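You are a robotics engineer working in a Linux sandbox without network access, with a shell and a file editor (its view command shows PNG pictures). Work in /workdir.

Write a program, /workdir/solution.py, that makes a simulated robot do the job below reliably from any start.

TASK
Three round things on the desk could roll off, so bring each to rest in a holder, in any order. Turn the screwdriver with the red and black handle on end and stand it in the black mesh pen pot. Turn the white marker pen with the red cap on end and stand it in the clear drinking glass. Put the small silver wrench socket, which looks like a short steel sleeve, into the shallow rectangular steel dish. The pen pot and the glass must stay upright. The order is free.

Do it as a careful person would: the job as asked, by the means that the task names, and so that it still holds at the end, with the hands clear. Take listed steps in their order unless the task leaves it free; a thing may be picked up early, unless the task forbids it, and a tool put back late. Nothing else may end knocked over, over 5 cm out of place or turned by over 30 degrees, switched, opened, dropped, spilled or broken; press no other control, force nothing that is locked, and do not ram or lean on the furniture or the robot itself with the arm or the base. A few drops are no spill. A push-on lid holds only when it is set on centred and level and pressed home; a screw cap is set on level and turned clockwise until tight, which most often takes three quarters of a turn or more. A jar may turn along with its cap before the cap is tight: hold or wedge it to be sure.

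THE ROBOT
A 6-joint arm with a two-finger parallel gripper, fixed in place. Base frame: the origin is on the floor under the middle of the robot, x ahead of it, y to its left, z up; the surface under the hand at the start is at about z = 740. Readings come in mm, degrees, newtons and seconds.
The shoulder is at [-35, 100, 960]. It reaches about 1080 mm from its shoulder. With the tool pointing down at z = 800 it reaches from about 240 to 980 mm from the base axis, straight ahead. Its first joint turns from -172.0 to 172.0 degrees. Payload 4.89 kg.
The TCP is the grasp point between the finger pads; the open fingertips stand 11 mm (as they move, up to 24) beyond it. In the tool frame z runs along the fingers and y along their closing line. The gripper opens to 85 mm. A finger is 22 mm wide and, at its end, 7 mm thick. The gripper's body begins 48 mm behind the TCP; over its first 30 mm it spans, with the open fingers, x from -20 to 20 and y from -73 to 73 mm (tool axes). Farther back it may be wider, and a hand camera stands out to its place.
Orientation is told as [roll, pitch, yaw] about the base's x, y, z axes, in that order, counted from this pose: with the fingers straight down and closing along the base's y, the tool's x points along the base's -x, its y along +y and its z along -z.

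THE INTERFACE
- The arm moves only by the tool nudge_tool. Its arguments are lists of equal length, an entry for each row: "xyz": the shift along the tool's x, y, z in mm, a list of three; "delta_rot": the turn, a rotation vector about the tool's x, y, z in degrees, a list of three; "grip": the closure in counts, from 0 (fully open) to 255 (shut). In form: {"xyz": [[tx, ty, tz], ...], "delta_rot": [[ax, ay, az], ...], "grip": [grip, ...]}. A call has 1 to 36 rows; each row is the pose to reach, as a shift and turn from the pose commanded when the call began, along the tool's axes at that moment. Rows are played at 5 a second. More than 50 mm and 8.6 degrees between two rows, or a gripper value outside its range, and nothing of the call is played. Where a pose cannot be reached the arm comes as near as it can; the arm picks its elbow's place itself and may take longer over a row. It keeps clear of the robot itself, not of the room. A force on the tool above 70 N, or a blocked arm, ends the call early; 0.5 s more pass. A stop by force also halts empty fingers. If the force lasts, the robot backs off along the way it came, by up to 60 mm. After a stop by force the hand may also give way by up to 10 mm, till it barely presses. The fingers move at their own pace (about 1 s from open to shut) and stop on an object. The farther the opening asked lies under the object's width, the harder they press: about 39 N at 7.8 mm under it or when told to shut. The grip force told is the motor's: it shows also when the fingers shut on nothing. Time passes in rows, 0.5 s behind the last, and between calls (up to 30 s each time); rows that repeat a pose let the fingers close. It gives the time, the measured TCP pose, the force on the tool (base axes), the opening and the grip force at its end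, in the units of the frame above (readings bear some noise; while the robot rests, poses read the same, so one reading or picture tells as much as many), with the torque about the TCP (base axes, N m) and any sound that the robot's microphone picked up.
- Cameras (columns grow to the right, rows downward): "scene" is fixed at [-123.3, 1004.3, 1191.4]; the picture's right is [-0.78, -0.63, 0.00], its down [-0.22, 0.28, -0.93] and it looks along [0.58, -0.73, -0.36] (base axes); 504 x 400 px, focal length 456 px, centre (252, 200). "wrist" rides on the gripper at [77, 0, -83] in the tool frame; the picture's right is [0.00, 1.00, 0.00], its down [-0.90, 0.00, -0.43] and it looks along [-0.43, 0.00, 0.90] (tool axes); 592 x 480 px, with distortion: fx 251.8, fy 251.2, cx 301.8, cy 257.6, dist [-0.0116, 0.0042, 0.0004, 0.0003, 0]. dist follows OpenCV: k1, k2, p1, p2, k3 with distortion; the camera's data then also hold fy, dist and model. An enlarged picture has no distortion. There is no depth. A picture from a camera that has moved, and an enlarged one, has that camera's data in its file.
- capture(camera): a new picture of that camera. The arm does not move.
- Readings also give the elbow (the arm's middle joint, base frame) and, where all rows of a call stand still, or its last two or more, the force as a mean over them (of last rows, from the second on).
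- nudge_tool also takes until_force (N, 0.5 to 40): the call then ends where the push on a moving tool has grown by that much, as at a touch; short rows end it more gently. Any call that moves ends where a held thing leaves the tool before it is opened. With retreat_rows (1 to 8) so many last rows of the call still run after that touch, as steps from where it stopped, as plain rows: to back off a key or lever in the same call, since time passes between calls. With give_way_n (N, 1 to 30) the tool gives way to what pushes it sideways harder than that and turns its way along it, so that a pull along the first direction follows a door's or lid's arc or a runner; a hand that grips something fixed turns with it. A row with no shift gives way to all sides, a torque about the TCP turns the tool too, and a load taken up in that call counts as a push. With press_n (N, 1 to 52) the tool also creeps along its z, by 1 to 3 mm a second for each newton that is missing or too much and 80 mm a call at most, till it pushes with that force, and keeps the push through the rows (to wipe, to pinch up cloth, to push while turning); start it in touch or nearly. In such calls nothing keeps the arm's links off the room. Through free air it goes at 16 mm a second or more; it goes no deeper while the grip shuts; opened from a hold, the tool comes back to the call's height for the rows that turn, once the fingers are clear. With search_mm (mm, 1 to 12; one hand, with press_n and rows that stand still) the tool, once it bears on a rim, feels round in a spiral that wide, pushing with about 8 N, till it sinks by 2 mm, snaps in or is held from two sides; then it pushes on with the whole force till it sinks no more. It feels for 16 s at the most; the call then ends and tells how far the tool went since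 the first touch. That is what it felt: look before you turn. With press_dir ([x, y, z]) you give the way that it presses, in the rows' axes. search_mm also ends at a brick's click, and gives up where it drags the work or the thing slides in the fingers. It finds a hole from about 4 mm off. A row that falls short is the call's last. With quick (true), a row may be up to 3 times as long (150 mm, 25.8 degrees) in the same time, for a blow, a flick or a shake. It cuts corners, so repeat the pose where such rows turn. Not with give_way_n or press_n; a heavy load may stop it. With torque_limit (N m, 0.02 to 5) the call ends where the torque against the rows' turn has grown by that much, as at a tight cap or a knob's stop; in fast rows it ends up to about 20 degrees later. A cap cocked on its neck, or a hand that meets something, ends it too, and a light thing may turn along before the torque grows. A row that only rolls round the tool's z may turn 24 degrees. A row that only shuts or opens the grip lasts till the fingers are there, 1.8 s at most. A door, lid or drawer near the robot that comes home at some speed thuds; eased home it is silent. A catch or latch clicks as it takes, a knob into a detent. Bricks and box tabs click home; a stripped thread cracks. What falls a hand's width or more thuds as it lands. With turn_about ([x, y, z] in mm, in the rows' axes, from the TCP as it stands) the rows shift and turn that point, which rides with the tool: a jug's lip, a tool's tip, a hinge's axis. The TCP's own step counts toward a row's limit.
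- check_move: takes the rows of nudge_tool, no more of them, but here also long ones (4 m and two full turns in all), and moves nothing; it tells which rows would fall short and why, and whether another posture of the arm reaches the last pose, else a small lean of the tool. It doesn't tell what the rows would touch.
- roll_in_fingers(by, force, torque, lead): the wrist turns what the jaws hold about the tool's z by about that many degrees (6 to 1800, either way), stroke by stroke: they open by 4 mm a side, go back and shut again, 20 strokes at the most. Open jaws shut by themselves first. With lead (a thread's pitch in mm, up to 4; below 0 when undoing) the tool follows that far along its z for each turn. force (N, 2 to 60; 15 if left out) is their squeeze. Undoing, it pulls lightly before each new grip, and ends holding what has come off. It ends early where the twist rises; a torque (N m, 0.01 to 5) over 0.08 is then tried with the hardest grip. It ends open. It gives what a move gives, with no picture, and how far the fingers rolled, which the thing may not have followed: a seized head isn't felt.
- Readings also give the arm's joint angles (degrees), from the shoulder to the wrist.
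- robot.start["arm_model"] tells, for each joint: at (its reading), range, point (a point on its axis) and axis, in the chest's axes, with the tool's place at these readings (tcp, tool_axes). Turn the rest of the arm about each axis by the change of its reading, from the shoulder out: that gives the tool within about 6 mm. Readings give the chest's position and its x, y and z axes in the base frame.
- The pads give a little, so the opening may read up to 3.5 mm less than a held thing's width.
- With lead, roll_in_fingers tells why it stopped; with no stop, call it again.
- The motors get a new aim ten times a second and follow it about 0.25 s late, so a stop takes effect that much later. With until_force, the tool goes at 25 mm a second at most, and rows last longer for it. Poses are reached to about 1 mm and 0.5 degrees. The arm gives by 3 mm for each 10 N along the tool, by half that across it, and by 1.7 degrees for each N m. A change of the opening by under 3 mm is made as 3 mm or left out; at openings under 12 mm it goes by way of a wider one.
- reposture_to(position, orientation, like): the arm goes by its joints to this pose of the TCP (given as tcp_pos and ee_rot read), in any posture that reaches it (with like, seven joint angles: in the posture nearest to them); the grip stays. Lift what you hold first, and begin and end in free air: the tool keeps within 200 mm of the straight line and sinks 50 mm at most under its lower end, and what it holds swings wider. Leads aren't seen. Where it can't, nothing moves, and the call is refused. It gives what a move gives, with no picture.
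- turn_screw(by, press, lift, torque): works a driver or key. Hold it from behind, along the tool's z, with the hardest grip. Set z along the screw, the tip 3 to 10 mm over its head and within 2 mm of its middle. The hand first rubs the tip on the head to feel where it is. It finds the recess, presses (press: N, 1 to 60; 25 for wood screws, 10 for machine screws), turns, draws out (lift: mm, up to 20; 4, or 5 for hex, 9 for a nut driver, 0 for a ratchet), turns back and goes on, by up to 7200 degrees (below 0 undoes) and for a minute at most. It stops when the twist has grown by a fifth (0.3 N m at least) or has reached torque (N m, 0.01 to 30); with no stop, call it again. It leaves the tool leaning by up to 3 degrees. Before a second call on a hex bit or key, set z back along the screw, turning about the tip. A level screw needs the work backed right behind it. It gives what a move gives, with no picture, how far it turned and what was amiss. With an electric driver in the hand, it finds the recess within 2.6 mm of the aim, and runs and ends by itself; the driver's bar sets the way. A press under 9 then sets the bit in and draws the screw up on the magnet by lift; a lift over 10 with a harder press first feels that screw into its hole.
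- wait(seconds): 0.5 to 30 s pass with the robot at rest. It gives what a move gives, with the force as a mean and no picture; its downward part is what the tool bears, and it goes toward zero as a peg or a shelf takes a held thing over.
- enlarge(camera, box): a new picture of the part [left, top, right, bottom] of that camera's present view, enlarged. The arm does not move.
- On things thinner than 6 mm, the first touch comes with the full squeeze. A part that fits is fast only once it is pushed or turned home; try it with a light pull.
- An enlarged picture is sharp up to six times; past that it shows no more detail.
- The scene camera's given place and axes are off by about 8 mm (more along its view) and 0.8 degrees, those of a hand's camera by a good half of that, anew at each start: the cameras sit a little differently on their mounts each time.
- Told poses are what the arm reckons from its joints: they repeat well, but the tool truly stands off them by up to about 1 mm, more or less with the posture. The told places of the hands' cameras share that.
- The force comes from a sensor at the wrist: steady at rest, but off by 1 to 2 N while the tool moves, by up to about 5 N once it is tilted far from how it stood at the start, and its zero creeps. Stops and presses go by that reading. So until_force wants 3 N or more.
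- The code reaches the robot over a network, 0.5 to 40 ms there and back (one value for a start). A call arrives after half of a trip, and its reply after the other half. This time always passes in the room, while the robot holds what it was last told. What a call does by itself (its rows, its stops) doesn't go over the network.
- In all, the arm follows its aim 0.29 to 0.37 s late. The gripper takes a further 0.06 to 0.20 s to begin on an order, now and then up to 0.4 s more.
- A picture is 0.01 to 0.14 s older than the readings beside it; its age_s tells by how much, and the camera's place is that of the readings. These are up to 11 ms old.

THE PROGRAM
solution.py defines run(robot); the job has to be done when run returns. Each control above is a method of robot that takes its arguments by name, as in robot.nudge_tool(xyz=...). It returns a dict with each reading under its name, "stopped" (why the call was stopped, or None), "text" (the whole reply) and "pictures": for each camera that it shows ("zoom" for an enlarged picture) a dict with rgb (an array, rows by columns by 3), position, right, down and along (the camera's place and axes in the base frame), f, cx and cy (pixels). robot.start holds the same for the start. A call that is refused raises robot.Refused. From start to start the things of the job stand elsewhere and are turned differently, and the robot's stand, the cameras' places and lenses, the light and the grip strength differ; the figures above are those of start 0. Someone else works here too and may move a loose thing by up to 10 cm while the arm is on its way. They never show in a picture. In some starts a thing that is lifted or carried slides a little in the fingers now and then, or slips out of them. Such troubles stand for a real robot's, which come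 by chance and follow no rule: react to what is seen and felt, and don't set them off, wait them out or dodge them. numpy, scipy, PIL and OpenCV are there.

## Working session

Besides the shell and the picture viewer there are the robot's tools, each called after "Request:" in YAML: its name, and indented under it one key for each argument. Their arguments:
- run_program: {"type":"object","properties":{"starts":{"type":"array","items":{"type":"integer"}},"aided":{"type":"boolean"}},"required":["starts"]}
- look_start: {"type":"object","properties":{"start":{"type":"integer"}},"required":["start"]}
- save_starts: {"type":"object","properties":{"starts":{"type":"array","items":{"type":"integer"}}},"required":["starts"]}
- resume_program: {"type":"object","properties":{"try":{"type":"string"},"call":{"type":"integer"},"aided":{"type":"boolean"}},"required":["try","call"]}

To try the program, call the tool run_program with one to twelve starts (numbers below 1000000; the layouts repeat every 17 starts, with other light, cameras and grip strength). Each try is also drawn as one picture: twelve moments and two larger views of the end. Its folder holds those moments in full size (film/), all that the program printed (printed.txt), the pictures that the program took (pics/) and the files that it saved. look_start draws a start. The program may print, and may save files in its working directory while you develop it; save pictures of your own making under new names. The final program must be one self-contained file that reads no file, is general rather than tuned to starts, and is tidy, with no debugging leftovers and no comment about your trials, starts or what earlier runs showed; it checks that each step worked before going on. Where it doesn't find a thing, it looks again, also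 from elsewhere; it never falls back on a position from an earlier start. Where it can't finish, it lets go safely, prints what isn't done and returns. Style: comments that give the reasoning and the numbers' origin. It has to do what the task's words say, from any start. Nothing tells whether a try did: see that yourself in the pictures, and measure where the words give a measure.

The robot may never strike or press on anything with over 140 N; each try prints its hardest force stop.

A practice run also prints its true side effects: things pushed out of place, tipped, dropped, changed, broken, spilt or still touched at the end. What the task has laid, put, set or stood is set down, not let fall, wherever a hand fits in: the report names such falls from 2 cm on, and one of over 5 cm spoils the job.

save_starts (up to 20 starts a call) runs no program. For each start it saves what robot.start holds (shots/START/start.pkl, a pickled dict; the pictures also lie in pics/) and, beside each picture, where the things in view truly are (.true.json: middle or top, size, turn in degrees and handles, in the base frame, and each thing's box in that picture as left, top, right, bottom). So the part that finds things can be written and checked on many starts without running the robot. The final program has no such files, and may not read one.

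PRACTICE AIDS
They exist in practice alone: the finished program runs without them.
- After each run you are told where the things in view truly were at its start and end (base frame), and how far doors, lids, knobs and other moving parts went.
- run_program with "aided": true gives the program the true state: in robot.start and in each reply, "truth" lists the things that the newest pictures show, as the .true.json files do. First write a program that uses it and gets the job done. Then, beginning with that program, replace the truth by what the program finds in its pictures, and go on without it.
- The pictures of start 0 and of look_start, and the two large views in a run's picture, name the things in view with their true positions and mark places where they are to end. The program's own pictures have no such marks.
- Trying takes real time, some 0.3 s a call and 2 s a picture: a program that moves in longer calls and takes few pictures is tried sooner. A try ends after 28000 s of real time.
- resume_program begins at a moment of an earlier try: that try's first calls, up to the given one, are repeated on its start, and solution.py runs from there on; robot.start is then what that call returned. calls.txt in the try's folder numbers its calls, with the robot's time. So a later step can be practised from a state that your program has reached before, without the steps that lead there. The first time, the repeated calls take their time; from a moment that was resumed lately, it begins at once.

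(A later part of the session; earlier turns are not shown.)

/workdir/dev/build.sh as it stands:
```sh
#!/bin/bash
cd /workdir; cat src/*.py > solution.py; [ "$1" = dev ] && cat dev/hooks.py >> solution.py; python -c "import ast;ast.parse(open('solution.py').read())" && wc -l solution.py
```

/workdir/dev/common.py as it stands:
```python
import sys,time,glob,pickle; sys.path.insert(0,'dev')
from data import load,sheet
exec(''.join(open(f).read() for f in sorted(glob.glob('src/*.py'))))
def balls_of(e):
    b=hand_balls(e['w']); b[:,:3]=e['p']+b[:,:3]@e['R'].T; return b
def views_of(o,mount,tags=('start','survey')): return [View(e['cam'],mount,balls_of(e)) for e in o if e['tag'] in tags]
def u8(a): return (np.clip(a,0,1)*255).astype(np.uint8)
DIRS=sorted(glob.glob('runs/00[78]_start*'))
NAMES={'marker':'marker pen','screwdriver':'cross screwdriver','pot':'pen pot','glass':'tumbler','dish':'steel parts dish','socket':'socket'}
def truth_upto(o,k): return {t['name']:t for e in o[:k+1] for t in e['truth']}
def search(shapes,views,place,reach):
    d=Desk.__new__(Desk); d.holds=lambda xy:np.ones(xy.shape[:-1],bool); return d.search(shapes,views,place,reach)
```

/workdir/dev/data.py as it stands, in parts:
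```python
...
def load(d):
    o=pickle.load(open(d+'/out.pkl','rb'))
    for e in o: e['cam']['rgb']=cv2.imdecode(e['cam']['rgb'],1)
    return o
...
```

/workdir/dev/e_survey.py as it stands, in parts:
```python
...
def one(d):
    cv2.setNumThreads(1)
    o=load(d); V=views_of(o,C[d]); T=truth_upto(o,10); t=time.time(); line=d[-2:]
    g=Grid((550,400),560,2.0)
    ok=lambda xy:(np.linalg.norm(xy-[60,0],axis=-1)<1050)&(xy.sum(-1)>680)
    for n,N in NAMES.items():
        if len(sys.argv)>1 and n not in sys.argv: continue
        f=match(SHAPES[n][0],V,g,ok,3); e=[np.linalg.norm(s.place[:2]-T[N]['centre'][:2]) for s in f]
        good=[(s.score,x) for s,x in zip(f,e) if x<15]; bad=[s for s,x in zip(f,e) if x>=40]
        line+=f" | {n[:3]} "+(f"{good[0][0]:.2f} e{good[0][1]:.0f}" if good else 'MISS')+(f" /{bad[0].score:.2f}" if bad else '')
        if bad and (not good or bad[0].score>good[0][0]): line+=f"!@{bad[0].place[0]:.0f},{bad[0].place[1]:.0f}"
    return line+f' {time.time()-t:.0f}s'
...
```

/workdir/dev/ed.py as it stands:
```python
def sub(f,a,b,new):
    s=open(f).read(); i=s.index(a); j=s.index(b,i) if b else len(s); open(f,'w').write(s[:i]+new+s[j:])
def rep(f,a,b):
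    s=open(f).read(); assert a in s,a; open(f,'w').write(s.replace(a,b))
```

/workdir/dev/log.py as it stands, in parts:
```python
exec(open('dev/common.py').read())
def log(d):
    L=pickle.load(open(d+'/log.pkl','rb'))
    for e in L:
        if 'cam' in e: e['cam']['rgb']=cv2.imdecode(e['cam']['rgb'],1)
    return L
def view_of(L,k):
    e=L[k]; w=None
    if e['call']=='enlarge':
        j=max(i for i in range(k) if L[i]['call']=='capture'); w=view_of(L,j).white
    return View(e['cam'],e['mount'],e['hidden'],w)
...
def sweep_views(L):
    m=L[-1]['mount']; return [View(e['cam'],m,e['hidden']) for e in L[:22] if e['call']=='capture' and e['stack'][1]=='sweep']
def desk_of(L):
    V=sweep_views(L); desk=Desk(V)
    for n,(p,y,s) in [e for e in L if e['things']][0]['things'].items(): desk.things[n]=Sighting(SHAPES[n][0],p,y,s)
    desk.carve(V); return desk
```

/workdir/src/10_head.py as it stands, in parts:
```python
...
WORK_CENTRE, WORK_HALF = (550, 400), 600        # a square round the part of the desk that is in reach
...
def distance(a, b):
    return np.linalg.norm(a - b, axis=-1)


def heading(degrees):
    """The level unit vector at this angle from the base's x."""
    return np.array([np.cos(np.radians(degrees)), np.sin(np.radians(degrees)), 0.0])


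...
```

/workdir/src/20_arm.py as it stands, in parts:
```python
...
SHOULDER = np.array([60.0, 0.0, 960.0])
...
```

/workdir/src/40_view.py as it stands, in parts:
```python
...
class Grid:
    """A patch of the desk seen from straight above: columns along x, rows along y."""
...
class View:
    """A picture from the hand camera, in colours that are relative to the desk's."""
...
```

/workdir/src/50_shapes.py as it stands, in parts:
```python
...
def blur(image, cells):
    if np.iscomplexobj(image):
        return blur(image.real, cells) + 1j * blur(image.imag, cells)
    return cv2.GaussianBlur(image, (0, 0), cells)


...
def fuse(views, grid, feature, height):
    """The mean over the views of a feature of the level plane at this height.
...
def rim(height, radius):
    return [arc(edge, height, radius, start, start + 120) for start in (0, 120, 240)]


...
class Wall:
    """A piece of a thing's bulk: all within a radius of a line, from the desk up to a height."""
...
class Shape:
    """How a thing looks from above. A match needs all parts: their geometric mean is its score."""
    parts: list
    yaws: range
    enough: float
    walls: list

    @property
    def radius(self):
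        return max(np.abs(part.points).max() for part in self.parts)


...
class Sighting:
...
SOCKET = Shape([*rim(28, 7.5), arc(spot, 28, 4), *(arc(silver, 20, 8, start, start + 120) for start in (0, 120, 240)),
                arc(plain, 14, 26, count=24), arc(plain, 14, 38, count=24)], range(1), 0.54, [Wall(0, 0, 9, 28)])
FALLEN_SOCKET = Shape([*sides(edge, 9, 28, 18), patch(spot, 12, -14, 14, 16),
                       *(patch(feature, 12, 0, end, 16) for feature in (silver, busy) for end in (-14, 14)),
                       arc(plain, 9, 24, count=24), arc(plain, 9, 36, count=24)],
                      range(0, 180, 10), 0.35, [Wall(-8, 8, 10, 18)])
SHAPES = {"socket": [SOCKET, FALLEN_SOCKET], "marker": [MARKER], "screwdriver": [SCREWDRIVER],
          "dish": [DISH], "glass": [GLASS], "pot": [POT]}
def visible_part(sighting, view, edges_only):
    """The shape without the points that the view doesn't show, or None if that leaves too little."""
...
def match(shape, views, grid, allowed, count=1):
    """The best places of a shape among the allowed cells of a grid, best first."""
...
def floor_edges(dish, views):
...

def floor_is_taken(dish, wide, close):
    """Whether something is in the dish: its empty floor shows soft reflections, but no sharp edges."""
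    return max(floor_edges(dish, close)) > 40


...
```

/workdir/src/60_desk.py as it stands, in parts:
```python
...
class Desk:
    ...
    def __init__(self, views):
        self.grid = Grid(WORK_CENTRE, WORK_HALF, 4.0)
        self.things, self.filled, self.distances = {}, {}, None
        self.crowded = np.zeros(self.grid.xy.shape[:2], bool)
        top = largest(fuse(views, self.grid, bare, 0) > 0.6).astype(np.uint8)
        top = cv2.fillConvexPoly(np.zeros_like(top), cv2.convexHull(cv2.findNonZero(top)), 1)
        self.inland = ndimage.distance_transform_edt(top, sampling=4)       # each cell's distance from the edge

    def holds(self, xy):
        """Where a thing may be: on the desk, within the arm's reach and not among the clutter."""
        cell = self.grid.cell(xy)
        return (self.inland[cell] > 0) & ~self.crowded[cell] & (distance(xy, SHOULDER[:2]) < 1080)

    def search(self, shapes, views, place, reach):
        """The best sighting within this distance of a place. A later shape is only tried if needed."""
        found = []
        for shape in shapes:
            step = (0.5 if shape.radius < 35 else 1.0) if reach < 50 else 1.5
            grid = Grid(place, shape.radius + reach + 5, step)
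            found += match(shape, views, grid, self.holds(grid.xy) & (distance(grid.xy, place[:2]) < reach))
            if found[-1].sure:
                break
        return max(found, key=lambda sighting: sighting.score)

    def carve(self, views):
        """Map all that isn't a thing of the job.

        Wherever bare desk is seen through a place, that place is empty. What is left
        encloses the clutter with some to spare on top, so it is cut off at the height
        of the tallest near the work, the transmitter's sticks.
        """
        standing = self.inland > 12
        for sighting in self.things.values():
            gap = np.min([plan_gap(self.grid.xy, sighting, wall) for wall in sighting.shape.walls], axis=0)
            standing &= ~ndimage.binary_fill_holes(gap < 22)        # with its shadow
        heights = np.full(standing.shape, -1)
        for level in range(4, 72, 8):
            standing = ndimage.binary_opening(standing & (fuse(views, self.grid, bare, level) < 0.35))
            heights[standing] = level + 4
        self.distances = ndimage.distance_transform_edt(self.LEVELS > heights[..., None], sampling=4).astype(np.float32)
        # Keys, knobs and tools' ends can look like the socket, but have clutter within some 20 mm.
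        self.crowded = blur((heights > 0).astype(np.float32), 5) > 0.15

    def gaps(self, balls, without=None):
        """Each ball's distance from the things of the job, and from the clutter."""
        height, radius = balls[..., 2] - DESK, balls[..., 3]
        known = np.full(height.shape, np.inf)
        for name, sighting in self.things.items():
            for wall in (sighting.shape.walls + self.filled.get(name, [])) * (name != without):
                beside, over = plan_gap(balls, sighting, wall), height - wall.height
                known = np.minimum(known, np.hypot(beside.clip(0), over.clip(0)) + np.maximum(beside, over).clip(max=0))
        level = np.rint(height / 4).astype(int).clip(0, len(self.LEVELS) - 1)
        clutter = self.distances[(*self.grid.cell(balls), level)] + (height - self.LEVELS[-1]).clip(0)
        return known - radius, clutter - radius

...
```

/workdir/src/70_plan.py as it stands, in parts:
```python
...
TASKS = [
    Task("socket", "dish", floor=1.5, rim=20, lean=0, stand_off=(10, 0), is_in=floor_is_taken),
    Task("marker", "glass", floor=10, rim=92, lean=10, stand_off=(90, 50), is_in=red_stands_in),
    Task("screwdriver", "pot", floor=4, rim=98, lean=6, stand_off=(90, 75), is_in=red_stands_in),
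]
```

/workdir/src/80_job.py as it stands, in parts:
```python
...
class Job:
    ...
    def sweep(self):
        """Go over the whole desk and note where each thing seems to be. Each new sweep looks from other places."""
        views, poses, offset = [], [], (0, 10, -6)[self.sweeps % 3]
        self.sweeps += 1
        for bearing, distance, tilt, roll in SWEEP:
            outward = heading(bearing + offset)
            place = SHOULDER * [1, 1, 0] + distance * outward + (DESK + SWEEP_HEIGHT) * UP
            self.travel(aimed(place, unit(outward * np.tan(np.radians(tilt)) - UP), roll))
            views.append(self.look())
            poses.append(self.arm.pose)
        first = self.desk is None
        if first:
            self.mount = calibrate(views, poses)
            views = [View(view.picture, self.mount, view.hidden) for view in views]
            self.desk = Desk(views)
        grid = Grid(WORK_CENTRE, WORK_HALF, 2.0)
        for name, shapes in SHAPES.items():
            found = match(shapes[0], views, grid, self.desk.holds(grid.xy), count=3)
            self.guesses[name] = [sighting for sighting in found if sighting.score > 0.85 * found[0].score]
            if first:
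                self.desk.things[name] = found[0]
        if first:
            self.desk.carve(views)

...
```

View /tmp/v.png

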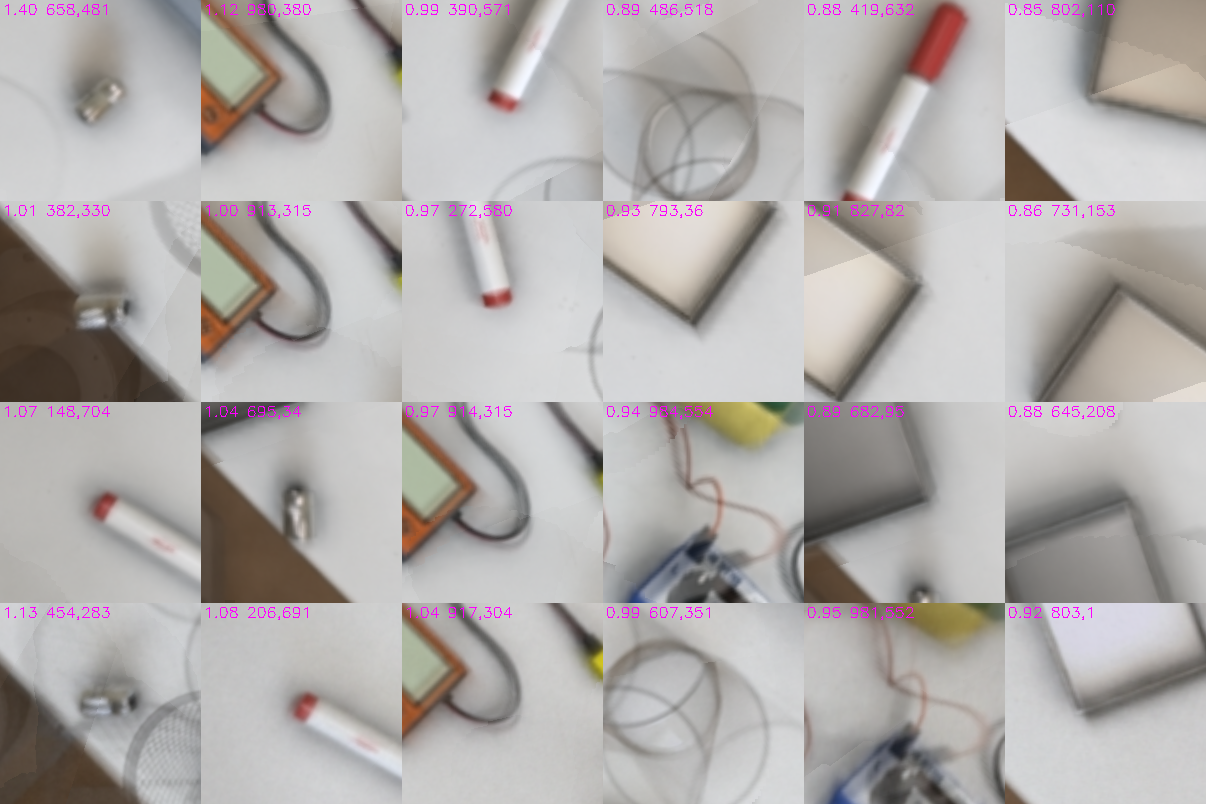

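```bash
cd /workdir && cat > /tmp/v.py <<'E'
exec(open('dev/log.py').read())
ims=[]
for d in ('013_start18','013_start20'):
    L=log('runs/'+d); V=sweep_views(L); desk=desk_of(L)
    rgb=np.dstack([fuse(V,Grid(WORK_CENTRE,WORK_HALF,4/3),lambda c,s,k=k:c[...,k],10) for k in range(3)]); im=u8(rgb*.8).copy()
    p=fuse(V,Grid(WORK_CENTRE,WORK_HALF,2.),plain,8)[::2,::2]; q=fuse(V,desk.grid,plain,8)
    for mm,col in ((q<.3,(255,0,0)),):
        mm=ndimage.binary_dilation(mm&(desk.inland>20)&(distance(desk.grid.xy,desk.things['socket'].place[:2])>35),iterations=3)
        M=cv2.resize(mm.astype(np.uint8),None,fx=3,fy=3,interpolation=0)[1:-1,1:-1]; im[(M-cv2.erode(M,np.ones((3,3))))>0]=col
    ims.append(im[::-1][:800,150:])
cv2.imwrite('/tmp/v.png',np.hstack(ims)[...,::-1])
E
python /tmp/v.py
```

```text
(no output)
```

View /tmp/v.png

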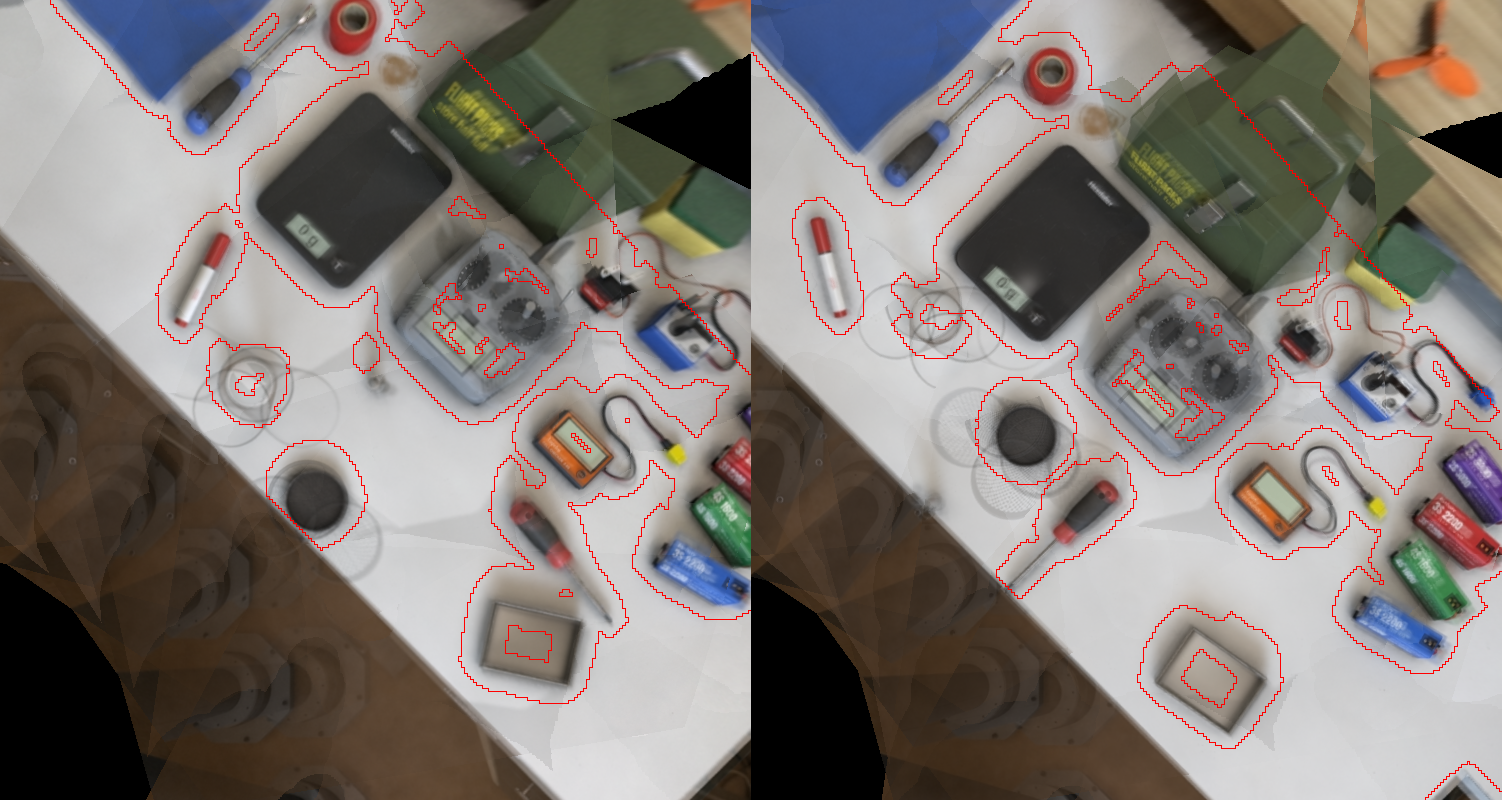

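```bash
cd /workdir && cat > /tmp/ed1.py <<'E'
exec(open('dev/ed.py').read())
f='src/50_shapes.py'
rep(f,'''    walls: list

''','''    walls: list
    small: bool = False

''')
rep(f,'range(1), 0.54, [Wall(0, 0, 9, 28)])','range(1), 0.54, [Wall(0, 0, 9, 28)], True)')
rep(f,'0.35, [Wall(-8, 8, 10, 18)])','0.35, [Wall(-8, 8, 10, 18)], True)')
f='src/60_desk.py'
rep(f,'self.crowded = np.zeros(self.grid.xy.shape[:2], bool)','self.covered = np.zeros(self.grid.xy.shape[:2], bool)')
sub(f,'    def holds(','    def search','''    def holds(self, shape, xy):
        """Where a thing may be: on the desk and within the arm's reach.

        Keys, knobs and the ends of tools can pass for a small thing, so that also has to be on open desk.
        """
        cell = self.grid.cell(xy)
        return (self.inland[cell] > 0) & (distance(xy, SHOULDER[:2]) < 1080) & ~(self.covered[cell] & shape.small)

''')
rep(f,'(0.5 if shape.radius < 35 else 1.0)','(0.5 if shape.small else 1.0)')
rep(f,'self.holds(grid.xy)','self.holds(shape, grid.xy)')
sub(f,'        # Keys, knobs and tools','    def gaps','''        # Patches of over 2000 mm² are more than the socket with its shadow.
        patches, _ = ndimage.label((fuse(views, self.grid, plain, 8) < 0.3) & (self.inland > 20))
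        large = (patches > 0) & (np.bincount(patches.ravel())[patches] * self.grid.step ** 2 > 2000)
        self.covered = ndimage.binary_fill_holes(large) & (distance(self.grid.xy, self.things["socket"].place[:2]) > 25)

''')
f='src/80_job.py'
sub(f,'''            found = match(shapes[0]''','''            if first:
                self.desk.things''','''            # Only what has been handled may have fallen over.
            found = [match(shape, views, grid, self.desk.holds(shape, grid.xy), count=3) for shape in shapes[:1 if first else None]]
            self.guesses[name] = [guess for best in found for guess in best if guess.score >= 0.85 * best[0].score]
''')
rep(f,'self.desk.things[name] = found[0]','self.desk.things[name] = self.guesses[name][0]')
rep('dev/common.py','d.holds=lambda xy:','d.holds=lambda s,xy:')
rep('dev/e_survey.py','V,g,ok,3','V,g,ok(g.xy),3')
E
python /tmp/ed1.py
cat > /tmp/t.py <<'E'
exec(open('dev/log.py').read())
from multiprocessing import Pool
D=pickle.load(open('/tmp/soc.pkl','rb'))
def mk(d): v=View.__new__(View); v.__dict__.update(d); return v
def one(d):
    cv2.setNumThreads(1); out=[]
    L=log('runs/'+d); desk=desk_of(L); ks=[k for k,e in enumerate(L) if e['call']=='capture' and e['stack'][1]=='sweep']
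    for j in range(10,min(len(ks),30)*('013' in d),10):
        V=[view_of(L,k) for k in ks[j:j+10]]; t=np.array(L[ks[j+9]]['truth']['socket']['centre']); g=Grid(WORK_CENTRE,WORK_HALF,2.)
        print(d[-7:],[[(round(float(s.score),2),int(distance(s.place[:2],t[:2]))) for s in match(sh,V,g,desk.holds(sh,g.xy),3)] for sh in SHAPES['socket']])
    for n,lab,c,t,V in D:
        if n==d:
            s=desk.search(SHAPES['socket'],[mk(v) for v in V],c,15); out.append((lab,round(float(s.score),2),'UF'[s.shape is FALLEN_SOCKET],int(distance(s.place[:2],np.array(t[:2]))),c[:2].round().tolist()))
    return out
R=sum(Pool(2).map(one,sorted({x[0] for x in D})),[])
for lab in('up','down'): print(lab,[r[1:4] for r in sorted(R) if r[0]==lab])
print([r[1:] for r in sorted(R)[::-1] if r[0]=='false'][:6])
E
python /tmp/t.py
```

```text
start23 [[(0.67, 383), (0.63, 554), (0.63, 19)], [(1.04, 7), (0.91, 499), (0.85, 423)]]
start23 [[(0.7, 384), (0.68, 605), (0.65, 373)], [(0.91, 6), (0.79, 596), (0.78, 833)]]
start26 [[(0.65, 430), (0.59, 6), (0.53, 492)], [(1.13, 4), (0.99, 162), (0.89, 116)]]
start18 [[(0.84, 283), (0.72, 145), (0.67, 6)], [(1.4, 1), (1.08, 278), (0.77, 190)]]
start18 [[(0.78, 146), (0.75, 673), (0.72, 412)], [(1.36, 1), (1.03, 170), (0.86, 175)]]
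start20 [[(0.67, 773), (0.63, 473), (0.59, 572)], [(1.01, 4), (1.0, 483), (0.81, 215)]]
start20 [[(0.68, 669), (0.66, 464), (0.6, 472)], [(1.15, 0), (1.09, 484), (0.83, 471)]]
up [(1.13, 'U', 2), (1.2, 'U', 1), (1.2, 'U', 1), (1.21, 'U', 1), (1.24, 'U', 1), (1.25, 'U', 1), (1.27, 'U', 0), (1.28, 'U', 1), (1.29, 'U', 1), (1.29, 'U', 2), (1.3, 'U', 0), (1.3, 'U', 2), (1.32, 'U', 1), (1.32, 'U', 2)]
down [(1.4, 'F', 2), (1.43, 'F', 0), (1.55, 'F', 1), (1.57, 'F', 1)]
[(1.08, 'F', 475, [807.0, 545.0]), (0.83, 'F', 492, [837.0, 650.0]), (0.81, 'F', 509, [539.0, 964.0]), (0.8, 'F', 146, [779.0, 557.0]), (0.69, 'F', 170, [775.0, 614.0]), (0.65, 'F', 456, [1066.0, 313.0])]
```

```bash
cd /workdir && cat > /tmp/ed1.py <<'E'
exec(open('dev/ed.py').read())
f='src/50_shapes.py'
rep(f,'0.35, [Wall(-8, 8, 10, 18)], True)','0.42, [Wall(-8, 8, 10, 18)], True)')
sub(f,'def floor_is_taken',None,'''def socket_is_in(dish, wide, close):
    """The empty floor shows soft reflections and under 50 mm² of sharp edges; a socket adds 100 and more."""
    return max(floor_edges(dish, close)) > 90


def red_level(holder, views, radius, heights):
    """How well all views agree on red somewhere this near a holder's axis, at one of these heights."""
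    grid = Grid(holder.place, radius + 5, 1.0)
    near = distance(grid.xy, holder.place[:2]) < radius
    return max(blur(fuse(views, grid, red, height), 2)[near].max() for height in heights)


def marker_is_in(glass, wide, close):
    """Both its ends are red, and the upper one stands out of the glass, upright or leaning over the rim."""
    return red_level(glass, wide, 52, range(115, 145, 5)) > 0.75


def screwdriver_is_in(pot, wide, close):
    """The red collar of its handle is in the pot's mouth."""
    return red_level(pot, wide, 28, range(85, 105, 5)) > 0.75


''')
f='src/70_plan.py'
rep(f,'is_in=floor_is_taken','is_in=socket_is_in')
rep(f,'(90, 50), is_in=red_stands_in','(90, 50), is_in=marker_is_in')
rep(f,'(90, 75), is_in=red_stands_in','(90, 75), is_in=screwdriver_is_in')
f='src/80_job.py'
sub(f,'''            found = [match(''','''            if first:
                self.desk.things''','''            found = [guess for shape in (shapes[:1] if first else shapes)
                     for guess in match(shape, views, grid, self.desk.holds(shape, grid.xy), count=3)]
            best = max(found, key=lambda guess: guess.score)
            self.guesses[name] = [guess for guess in found if guess.score >= 0.85 * best.score]
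''')
rep(f,'self.desk.things[name] = self.guesses[name][0]','self.desk.things[name] = best')
E
python /tmp/ed1.py; cat dev/e_in.py dev/n.sh
```

```text
exec(open('dev/log.py').read())
R={}
for d in sys.argv[1:]:
    L=log(d)
    for n,th in(('dish','socket'),('glass','marker'),('pot','screwdriver')):
        ks=[k for k,e in enumerate(L) if e['call']=='enlarge' and f'inspect({n})' in e['stack'] and not e['hold']]
        ks=list(zip(ks[::2],ks[1::2])); ks=ks[:2]+ks[2:][-1:]
        for a,b in ks:
            e=L[b]; s=true_sighting(e,n); inn=np.linalg.norm(np.subtract(e['truth'][th]['centre'],e['truth'][n]['centre'])[:2])<55
            r=floor_edges(s,[view_of(L,a),view_of(L,b)]) if n=='dish' else red_level(s,[view_of(L,a-1),view_of(L,b-1)])
            R.setdefault((n,bool(inn)),[]).append(np.round(r).astype(int).tolist() if n=='dish' else round(float(r),2))
for k,v in sorted(R.items()): print(k,v)
#!/bin/bash
# compact notes
for d in "$@"; do echo "== $d"; sed -e 's/stop in .*the force on the tool changed.*/touch/' -e "s/check_hold/h/; s/inspect/i/; s/misses/c/; s/screwdriver/scr/g; s/marker/mar/g; s/socket/soc/g" -e "s/stop in \[[^]]*\]: //" $d/notes.txt | cut -c1-90 | tr '\n' ';' | sed 's/\[\([0-9]*\)\] /\1 /g'; echo; done
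```

```bash
cd /workdir && sed -i "s/red_level(s,\[view_of(L,a-1),view_of(L,b-1)\])/red_level(s,[view_of(L,a-1),view_of(L,b-1)],*((52,range(115,145,5)) if n=='glass' else (28,range(85,105,5))))/" dev/e_in.py && python dev/e_in.py runs/01[12]_start*
cat > dev/e_miss.py <<'E'
exec(open('dev/log.py').read())
from multiprocessing import Pool
def one(d):
    cv2.setNumThreads(1); L=log(d); out=[]; rng=np.random.default_rng(0)
    for k,e in enumerate(L):
        if e['call']=='enlarge' and e['stack'][1].startswith('misses'):
            n=e['stack'][1][7:-1]; p,y,_=e['things'][n]; stage=e['stack'][2]
            if distance(p[:2],np.array(e['truth'][n]['centre'][:2]))>8: continue
            w=view_of(L,max(i for i in range(k) if L[i]['call']=='capture'))
            for off in (0,15,30,30,60,60,100):
                old=Sighting(SHAPES[n][0],p+off*heading(rng.uniform(0,360)),y,1); v=w if off else view_of(L,k)
                sh=visible_part(old,v,bool(e['hold']))
                if sh is None: out.append((n,off,None,None)); continue
                s=search([sh],[v],old.place,20); out.append((n,off,s.score,distance(s.place,old.place)))
    return out
R=sum(Pool(2).map(one,sys.argv[1:]),[])
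for n in SHAPES:
    t=[r for r in R if r[0]==n and r[1]==0]; f=[r for r in R if r[0]==n and r[1]>0]
    print(n,'true',sorted(round(float(r[2]),2) for r in t if r[2] is not None)[:4],'unseen',sum(r[2] is None for r in t),'/',len(t),
      'undetected',sorted([(round(float(r[2]),2),r[1]) for r in f if r[2] is not None and r[3]<=7])[::-1][:5],'unseen',sum(r[2] is None for r in f),'/',len(f))
E
python dev/e_miss.py runs/012_start*
```

```text
('dish', False) [[2, 18], [1, 6], [1, 0], [0, 0], [1, 19], [14, 47], [2, 3], [0, 0], [0, 0], [0, 1]]
('dish', True) [[223, 194], [194, 188], [234, 140], [205, 184], [268, 281], [190, 173], [227, 162], [206, 179]]
('glass', False) [0.0, 0.0, 0.0, 0.02, 0.0, 0.0, 0.0, 0.0, 0.02]
('glass', True) [1.0, 1.0, 1.0, 1.0, 1.0, 1.0, 1.0, 1.0]
('pot', False) [0.0, 0.0, 0.0, 0.0, 0.0, 0.0, 0.0, 0.0, 0.0, 0.0, 0.0, 0.0, 0.0]
('pot', True) [1.0, 1.0, 1.0]
socket true [] unseen 0 / 0 undetected [] unseen 0 / 0
marker true [] unseen 0 / 0 undetected [] unseen 0 / 0
screwdriver true [] unseen 0 / 0 undetected [] unseen 0 / 0
dish true [] unseen 0 / 0 undetected [] unseen 0 / 0
glass true [] unseen 0 / 0 undetected [] unseen 0 / 0
pot true [] unseen 0 / 0 undetected [] unseen 0 / 0
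```

```bash
cd /workdir && dev/build.sh dev
```

```text
1382 solution.py
```

Request:
run_program:
  starts: [0,7,20,23,1,5]
  aided: true

```text
start 0: the program ran to its end; ended at 399 s after 234 calls; force stops 0; side effects: none; picture: runs/014_start0/film.png
truly, at the start (base frame, mm): cross screwdriver middle [842.0, 315.0, 755.0], turned -23.0 degrees; pen pot middle [553.0, 386.0, 789.0], turned -15.0 degrees; marker pen middle [298.0, 610.0, 749.0], turned 143.0 degrees; tumbler middle [470.0, 472.0, 786.0], turned -144.0 degrees; socket middle [794.0, 193.0, 754.0], turned -18.0 degrees; steel parts dish middle [964.0, 168.0, 750.0], turned -150.0 degrees; kitchen scale tare button middle [597.0, 646.0, 759.0], slid to -0.0 (shut 0.0, open 2.0)
truly, at the end (base frame, mm): cross screwdriver middle [555.0, 380.0, 845.0], turned -45.0 degrees; pen pot middle [553.0, 386.0, 789.0], turned -15.0 degrees; marker pen middle [474.0, 451.0, 817.0], turned -79.0 degrees; tumbler middle [470.0, 472.0, 786.0], turned -144.0 degrees; socket middle [967.0, 165.0, 757.0], turned -117.0 degrees; steel parts dish middle [964.0, 168.0, 750.0], turned -150.0 degrees; kitchen scale tare button middle [597.0, 646.0, 759.0], slid to -0.0 (shut 0.0, open 2.0); transmitter power switch middle [769.0, 564.0, 790.0], slid to 0.0 (shut 0.0, open 10.0); throttle stick middle [757.0, 612.0, 806.0], turned to -26.0 degrees (shut -26.0, open 26.0); radio transmitter middle [802.0, 589.0, 768.0], turned -45.0 degrees; elevator stick middle [834.0, 555.0, 810.0], turned to 0.0 degrees (shut 0.0, open 26.0); rudder gimbal middle [767.0, 622.0, 777.0], turned to 0.0 degrees (shut 0.0, open 26.0); aileron gimbal middle [834.0, 555.0, 777.0], turned to 0.0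 degrees (shut 0.0, open 26.0)
truly, parts that move: kitchen scale tare button slides from 0 (shut) to 2 (open) mm: -0 at the start, -0 to -0 on the way, -0 at the end; elevator stick turns from 0 (shut) to 26 (open) degrees: 0 at the start, 0 to 0 on the way, 0 at the end; throttle stick turns from -26 (shut) to 26 (open) degrees: -26 at the start, -26 to -26 on the way, -26 at the end; aileron gimbal turns from 0 (shut) to 26 (open) degrees: 0 at the start, 0 to 0 on the way, 0 at the end; rudder gimbal turns from 0 (shut) to 26 (open) degrees: 0 at the start, 0 to 0 on the way, 0 at the end; checker step key slides from 0 (shut) to 2 (open) mm: -0 at the start, -0 to -0 on the way, -0 at the end; transmitter power switch slides from 0 (shut) to 10 (open) mm: 0 at the start, 0 to 0 on the way, 0 at the end; motor hold switch turns from -18 (shut) to 18 (open) degrees: 18 at the start, 18 to 18 on the way, 18 at the end

start 7: the program ran to its end; ended at 283 s after 156 calls; force stops 0; side effects: none; picture: runs/014_start7/film.png
truly, at the start (base frame, mm): cross screwdriver middle [886.0, 178.0, 755.0], turned 46.0 degrees; pen pot middle [619.0, 427.0, 789.0], turned 57.0 degrees; marker pen middle [399.0, 549.0, 749.0], turned 127.0 degrees; tumbler middle [528.0, 579.0, 786.0], turned 0.0 degrees; socket middle [575.0, 503.0, 754.0], turned 146.0 degrees; steel parts dish middle [761.0, 347.0, 750.0], turned 93.0 degrees
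truly, at the end (base frame, mm): cross screwdriver middle [611.0, 421.0, 845.0], turned -144.0 degrees; pen pot middle [619.0, 427.0, 789.0], turned 57.0 degrees; marker pen middle [617.0, 531.0, 812.0], turned 15.0 degrees; tumbler middle [606.0, 529.0, 786.0], turned -11.0 degrees; socket middle [573.0, 499.0, 754.0], turned 142.0 degrees; steel parts dish middle [761.0, 347.0, 750.0], turned 93.0 degrees; transmitter power switch middle [768.0, 564.0, 790.0], slid to 0.0 (shut 0.0, open 10.0); throttle stick middle [757.0, 612.0, 806.0], turned to -26.0 degrees (shut -26.0, open 26.0); elevator stick middle [833.0, 555.0, 810.0], turned to 0.0 degrees (shut 0.0, open 26.0); radio transmitter middle [801.0, 590.0, 768.0], turned -45.0 degrees; aileron gimbal middle [833.0, 555.0, 777.0], turned to 0.0 degrees (shut 0.0, open 26.0); kitchen scale tare button middle [597.0, 647.0, 759.0], slid to -0.0 (shut 0.0, open 2.0); rudder gimbal middle [767.0, 622.0, 777.0], turned to 0.0 degrees (shut 0.0, open 26.0); motor hold switch middle [880.0, 575.0, 804.0], turned to 18.0 degrees (shut -18.0, open 18.0); checker step key middle [919.0, 371.0, 759.0], slid to -0.0 (shut 0.0, open 2.0); cell checker middle [912.0, 403.0, 749.0], turned -45.0 degrees
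truly, parts that move: elevator stick turns from 0 (shut) to 26 (open) degrees: 0 at the start, 0 to 0 on the way, 0 at the end; throttle stick turns from -26 (shut) to 26 (open) degrees: -26 at the start, -26 to -26 on the way, -26 at the end; aileron gimbal turns from 0 (shut) to 26 (open) degrees: 0 at the start, 0 to 0 on the way, 0 at the end; rudder gimbal turns from 0 (shut) to 26 (open) degrees: 0 at the start, 0 to 0 on the way, 0 at the end; checker step key slides from 0 (shut) to 2 (open) mm: -0 at the start, -0 to -0 on the way, -0 at the end; kitchen scale tare button slides from 0 (shut) to 2 (open) mm: -0 at the start, -0 to -0 on the way, -0 at the end; transmitter power switch slides from 0 (shut) to 10 (open) mm: 0 at the start, 0 to 0 on the way, 0 at the end; motor hold switch turns from -18 (shut) to 18 (open) degrees: 18 at the start, 18 to 18 on the way, 18 at the end
Not done: the socket is not in the dish (the hand has no room or reach to take the socket).

start 20: the program ran to its end; ended at 354 s after 197 calls; force stops 0; side effects: none; picture: runs/014_start20/film.png
truly, at the start (base frame, mm): cross screwdriver middle [557.0, 283.0, 755.0], turned -136.0 degrees; pen pot middle [514.0, 419.0, 789.0], turned -56.0 degrees; marker pen middle [252.0, 645.0, 749.0], turned 104.0 degrees; tumbler middle [394.0, 578.0, 786.0], turned -10.0 degrees; socket middle [387.0, 328.0, 754.0], turned 40.0 degrees; steel parts dish middle [761.0, 95.0, 750.0], turned 145.0 degrees; kitchen scale tare button middle [526.0, 576.0, 759.0], slid to -0.0 (shut 0.0, open 2.0)
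truly, at the end (base frame, mm): cross screwdriver middle [517.0, 416.0, 845.0], turned -45.0 degrees; pen pot middle [514.0, 419.0, 789.0], turned -56.0 degrees; marker pen middle [406.0, 582.0, 814.0], turned 21.0 degrees; tumbler middle [394.0, 578.0, 786.0], turned -10.0 degrees; socket middle [808.0, 102.0, 751.0], turned 54.0 degrees; steel parts dish middle [761.0, 95.0, 750.0], turned 145.0 degrees; kitchen scale tare button middle [526.0, 576.0, 759.0], slid to -0.0 (shut 0.0, open 2.0); throttle stick middle [687.0, 541.0, 806.0], turned to -26.0 degrees (shut -26.0, open 26.0); transmitter power switch middle [698.0, 493.0, 790.0], slid to 0.0 (shut 0.0, open 10.0); rudder gimbal middle [697.0, 551.0, 777.0], turned to 0.0 degrees (shut 0.0, open 26.0); radio transmitter middle [731.0, 519.0, 768.0], turned -45.0 degrees; elevator stick middle [763.0, 484.0, 810.0], turned to 0.0 degrees (shut 0.0, open 26.0); kitchen scale middle [548.0, 675.0, 749.0], turned -45.0 degrees; aileron gimbal middle [763.0, 484.0, 777.0], turned to 0.0 degrees (shut 0.0, open 26.0); motor hold switch middle [809.0, 504.0, 804.0], turned to 18.0 degrees (shut -18.0, open 18.0); steel box latch middle [717.0, 689.0, 817.0], turned to -0.0 degrees (shut 0.0, open 110.0)
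truly, parts that move: kitchen scale tare button slides from 0 (shut) to 2 (open) mm: -0 at the start, -0 to -0 on the way, -0 at the end; transmitter power switch slides from 0 (shut) to 10 (open) mm: 0 at the start, 0 to 0 on the way, 0 at the end; elevator stick turns from 0 (shut) to 26 (open) degrees: 0 at the start, 0 to 0 on the way, 0 at the end; aileron gimbal turns from 0 (shut) to 26 (open) degrees: 0 at the start, 0 to 0 on the way, 0 at the end; throttle stick turns from -26 (shut) to 26 (open) degrees: -26 at the start, -26 to -26 on the way, -26 at the end; motor hold switch turns from -18 (shut) to 18 (open) degrees: 18 at the start, 18 to 18 on the way, 18 at the end; rudder gimbal turns from 0 (shut) to 26 (open) degrees: 0 at the start, 0 to 0 on the way, 0 at the end; checker step key slides from 0 (shut) to 2 (open) mm: -0 at the start, -0 to -0 on the way, -0 at the end

start 23: the program ran to its end; ended at 277 s after 160 calls; force stops 0; side effects: none; picture: runs/014_start23/film.png
truly, at the start (base frame, mm): cross screwdriver middle [753.0, 258.0, 755.0], turned -75.0 degrees; pen pot middle [482.0, 291.0, 789.0], turned -46.0 degrees; marker pen middle [203.0, 667.0, 749.0], turned -32.0 degrees; tumbler middle [426.0, 540.0, 786.0], turned 20.0 degrees; socket middle [693.0, 35.0, 754.0], turned -55.0 degrees; steel parts dish middle [635.0, 141.0, 750.0], turned 109.0 degrees
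truly, at the end (base frame, mm): cross screwdriver middle [485.0, 286.0, 845.0], turned -46.0 degrees; pen pot middle [482.0, 291.0, 789.0], turned -46.0 degrees; marker pen middle [437.0, 542.0, 812.0], turned -171.0 degrees; tumbler middle [426.0, 540.0, 786.0], turned 20.0 degrees; socket middle [637.0, 140.0, 757.0], turned -154.0 degrees; steel parts dish middle [635.0, 141.0, 750.0], turned 109.0 degrees; kitchen scale tare button middle [526.0, 576.0, 759.0], slid to -0.0 (shut 0.0, open 2.0); transmitter power switch middle [698.0, 493.0, 790.0], slid to 0.0 (shut 0.0, open 10.0); throttle stick middle [687.0, 541.0, 806.0], turned to -26.0 degrees (shut -26.0, open 26.0); radio transmitter middle [731.0, 519.0, 768.0], turned -45.0 degrees; elevator stick middle [763.0, 484.0, 810.0], turned to 0.0 degrees (shut 0.0, open 26.0); rudder gimbal middle [697.0, 551.0, 777.0], turned to 0.0 degrees (shut 0.0, open 26.0); aileron gimbal middle [763.0, 484.0, 777.0], turned to 0.0 degrees (shut 0.0, open 26.0)
truly, parts that move: checker step key slides from 0 (shut) to 2 (open) mm: -0 at the start, -0 to -0 on the way, -0 at the end; elevator stick turns from 0 (shut) to 26 (open) degrees: 0 at the start, 0 to 0 on the way, 0 at the end; aileron gimbal turns from 0 (shut) to 26 (open) degrees: 0 at the start, 0 to 0 on the way, 0 at the end; throttle stick turns from -26 (shut) to 26 (open) degrees: -26 at the start, -26 to -26 on the way, -26 at the end; motor hold switch turns from -18 (shut) to 18 (open) degrees: 18 at the start, 18 to 18 on the way, 18 at the end; rudder gimbal turns from 0 (shut) to 26 (open) degrees: 0 at the start, 0 to 0 on the way, 0 at the end; kitchen scale tare button slides from 0 (shut) to 2 (open) mm: -0 at the start, -0 to -0 on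 the way, -0 at the end; transmitter power switch slides from 0 (shut) to 10 (open) mm: 0 at the start, 0 to 0 on the way, 0 at the end

start 1: the program ran to its end; ended at 470 s after 280 calls; force stops 0; side effects: none; picture: runs/014_start1/film.png
truly, at the start (base frame, mm): cross screwdriver middle [902.0, 250.0, 755.0], turned -49.0 degrees; pen pot middle [569.0, 333.0, 789.0], turned 21.0 degrees; marker pen middle [419.0, 628.0, 749.0], turned 64.0 degrees; tumbler middle [482.0, 491.0, 786.0], turned 48.0 degrees; socket middle [651.0, 488.0, 754.0], turned -116.0 degrees; steel parts dish middle [857.0, 143.0, 750.0], turned -12.0 degrees
truly, at the end (base frame, mm): cross screwdriver middle [570.0, 329.0, 845.0], turned -54.0 degrees; pen pot middle [569.0, 333.0, 789.0], turned 21.0 degrees; marker pen middle [501.0, 496.0, 817.0], turned 12.0 degrees; tumbler middle [482.0, 491.0, 786.0], turned 48.0 degrees; socket middle [858.0, 143.0, 757.0], turned 83.0 degrees; steel parts dish middle [857.0, 143.0, 750.0], turned -12.0 degrees; transmitter power switch middle [769.0, 564.0, 790.0], slid to 0.0 (shut 0.0, open 10.0); kitchen scale tare button middle [597.0, 646.0, 759.0], slid to -0.0 (shut 0.0, open 2.0); throttle stick middle [757.0, 612.0, 806.0], turned to -26.0 degrees (shut -26.0, open 26.0); elevator stick middle [834.0, 555.0, 810.0], turned to 0.0 degrees (shut 0.0, open 26.0); radio transmitter middle [802.0, 589.0, 768.0], turned -45.0 degrees; rudder gimbal middle [767.0, 622.0, 777.0], turned to 0.0 degrees (shut 0.0, open 26.0); aileron gimbal middle [834.0, 555.0, 777.0], turned to 0.0 degrees (shut 0.0, open 26.0)
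truly, parts that move: transmitter power switch slides from 0 (shut) to 10 (open) mm: 0 at the start, 0 to 0 on the way, 0 at the end; elevator stick turns from 0 (shut) to 26 (open) degrees: 0 at the start, 0 to 0 on the way, 0 at the end; throttle stick turns from -26 (shut) to 26 (open) degrees: -26 at the start, -26 to -26 on the way, -26 at the end; aileron gimbal turns from 0 (shut) to 26 (open) degrees: 0 at the start, 0 to 0 on the way, 0 at the end; rudder gimbal turns from 0 (shut) to 26 (open) degrees: 0 at the start, 0 to 0 on the way, 0 at the end; checker step key slides from 0 (shut) to 2 (open) mm: -0 at the start, -0 to -0 on the way, -0 at the end; kitchen scale tare button slides from 0 (shut) to 2 (open) mm: -0 at the start, -0 to -0 on the way, -0 at the end; motor hold switch turns from -18 (shut) to 18 (open) degrees: 18 at the start, 18 to 18 on the way, 18 at the end

start 5: the program ran to its end; ended at 317 s after 178 calls; force stops 0; side effects: none; picture: runs/014_start5/film.png
truly, at the start (base frame, mm): cross screwdriver middle [619.0, 236.0, 755.0], turned -137.0 degrees; pen pot middle [582.0, 364.0, 789.0], turned 96.0 degrees; marker pen middle [277.0, 612.0, 749.0], turned 105.0 degrees; tumbler middle [385.0, 529.0, 786.0], turned -169.0 degrees; socket middle [513.0, 457.0, 754.0], turned -26.0 degrees; steel parts dish middle [695.0, 73.0, 750.0], turned 49.0 degrees; transmitter power switch middle [698.0, 493.0, 790.0], slid to 0.0 (shut 0.0, open 10.0); elevator stick middle [763.0, 484.0, 810.0], turned to 0.0 degrees (shut 0.0, open 26.0); checker step key middle [849.0, 300.0, 759.0], slid to -0.0 (shut 0.0, open 2.0); cell checker middle [841.0, 332.0, 749.0], turned -45.0 degrees; throttle stick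 middle [687.0, 541.0, 806.0], turned to -26.0 degrees (shut -26.0, open 26.0); aileron gimbal middle [763.0, 484.0, 777.0], turned to 0.0 degrees (shut 0.0, open 26.0); radio transmitter middle [731.0, 519.0, 768.0], turned -45.0 degrees
truly, at the end (base frame, mm): cross screwdriver middle [573.0, 361.0, 845.0], turned 169.0 degrees; pen pot middle [582.0, 364.0, 789.0], turned 96.0 degrees; marker pen middle [366.0, 533.0, 817.0], turned 169.0 degrees; tumbler middle [385.0, 529.0, 786.0], turned -169.0 degrees; socket middle [693.0, 73.0, 757.0], turned -76.0 degrees; steel parts dish middle [695.0, 73.0, 750.0], turned 50.0 degrees; transmitter power switch middle [698.0, 493.0, 790.0], slid to 0.0 (shut 0.0, open 10.0); elevator stick middle [763.0, 484.0, 810.0], turned to 0.0 degrees (shut 0.0, open 26.0); throttle stick middle [687.0, 541.0, 806.0], turned to -26.0 degrees (shut -26.0, open 26.0); radio transmitter middle [731.0, 519.0, 768.0], turned -45.0 degrees; aileron gimbal middle [763.0, 484.0, 777.0], turned to 0.0 degrees (shut 0.0, open 26.0); rudder gimbal middle [697.0, 551.0, 777.0], turned to 0.0 degrees (shut 0.0, open 26.0); motor hold switch middle [809.0, 504.0, 804.0], turned to 18.0 degrees (shut -18.0, open 18.0); kitchen scale tare button middle [526.0, 576.0, 759.0], slid to -0.0 (shut 0.0, open 2.0); checker step key middle [849.0, 300.0, 759.0], slid to -0.0 (shut 0.0, open 2.0); cell checker middle [841.0, 332.0, 749.0], turned -45.0 degrees
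truly, parts that move: transmitter power switch slides from 0 (shut) to 10 (open) mm: 0 at the start, 0 to 0 on the way, 0 at the end; elevator stick turns from 0 (shut) to 26 (open) degrees: 0 at the start, 0 to 0 on the way, 0 at the end; checker step key slides from 0 (shut) to 2 (open) mm: -0 at the start, -0 to -0 on the way, -0 at the end; throttle stick turns from -26 (shut) to 26 (open) degrees: -26 at the start, -26 to -26 on the way, -26 at the end; aileron gimbal turns from 0 (shut) to 26 (open) degrees: 0 at the start, 0 to 0 on the way, 0 at the end; motor hold switch turns from -18 (shut) to 18 (open) degrees: 18 at the start, 18 to 18 on the way, 18 at the end; rudder gimbal turns from 0 (shut) to 26 (open) degrees: 0 at the start, 0 to 0 on the way, 0 at the end; kitchen scale tare button slides from 0 (shut) to 2 (open) mm: -0 at the start, -0 to -0 on the way, -0 at the end
```

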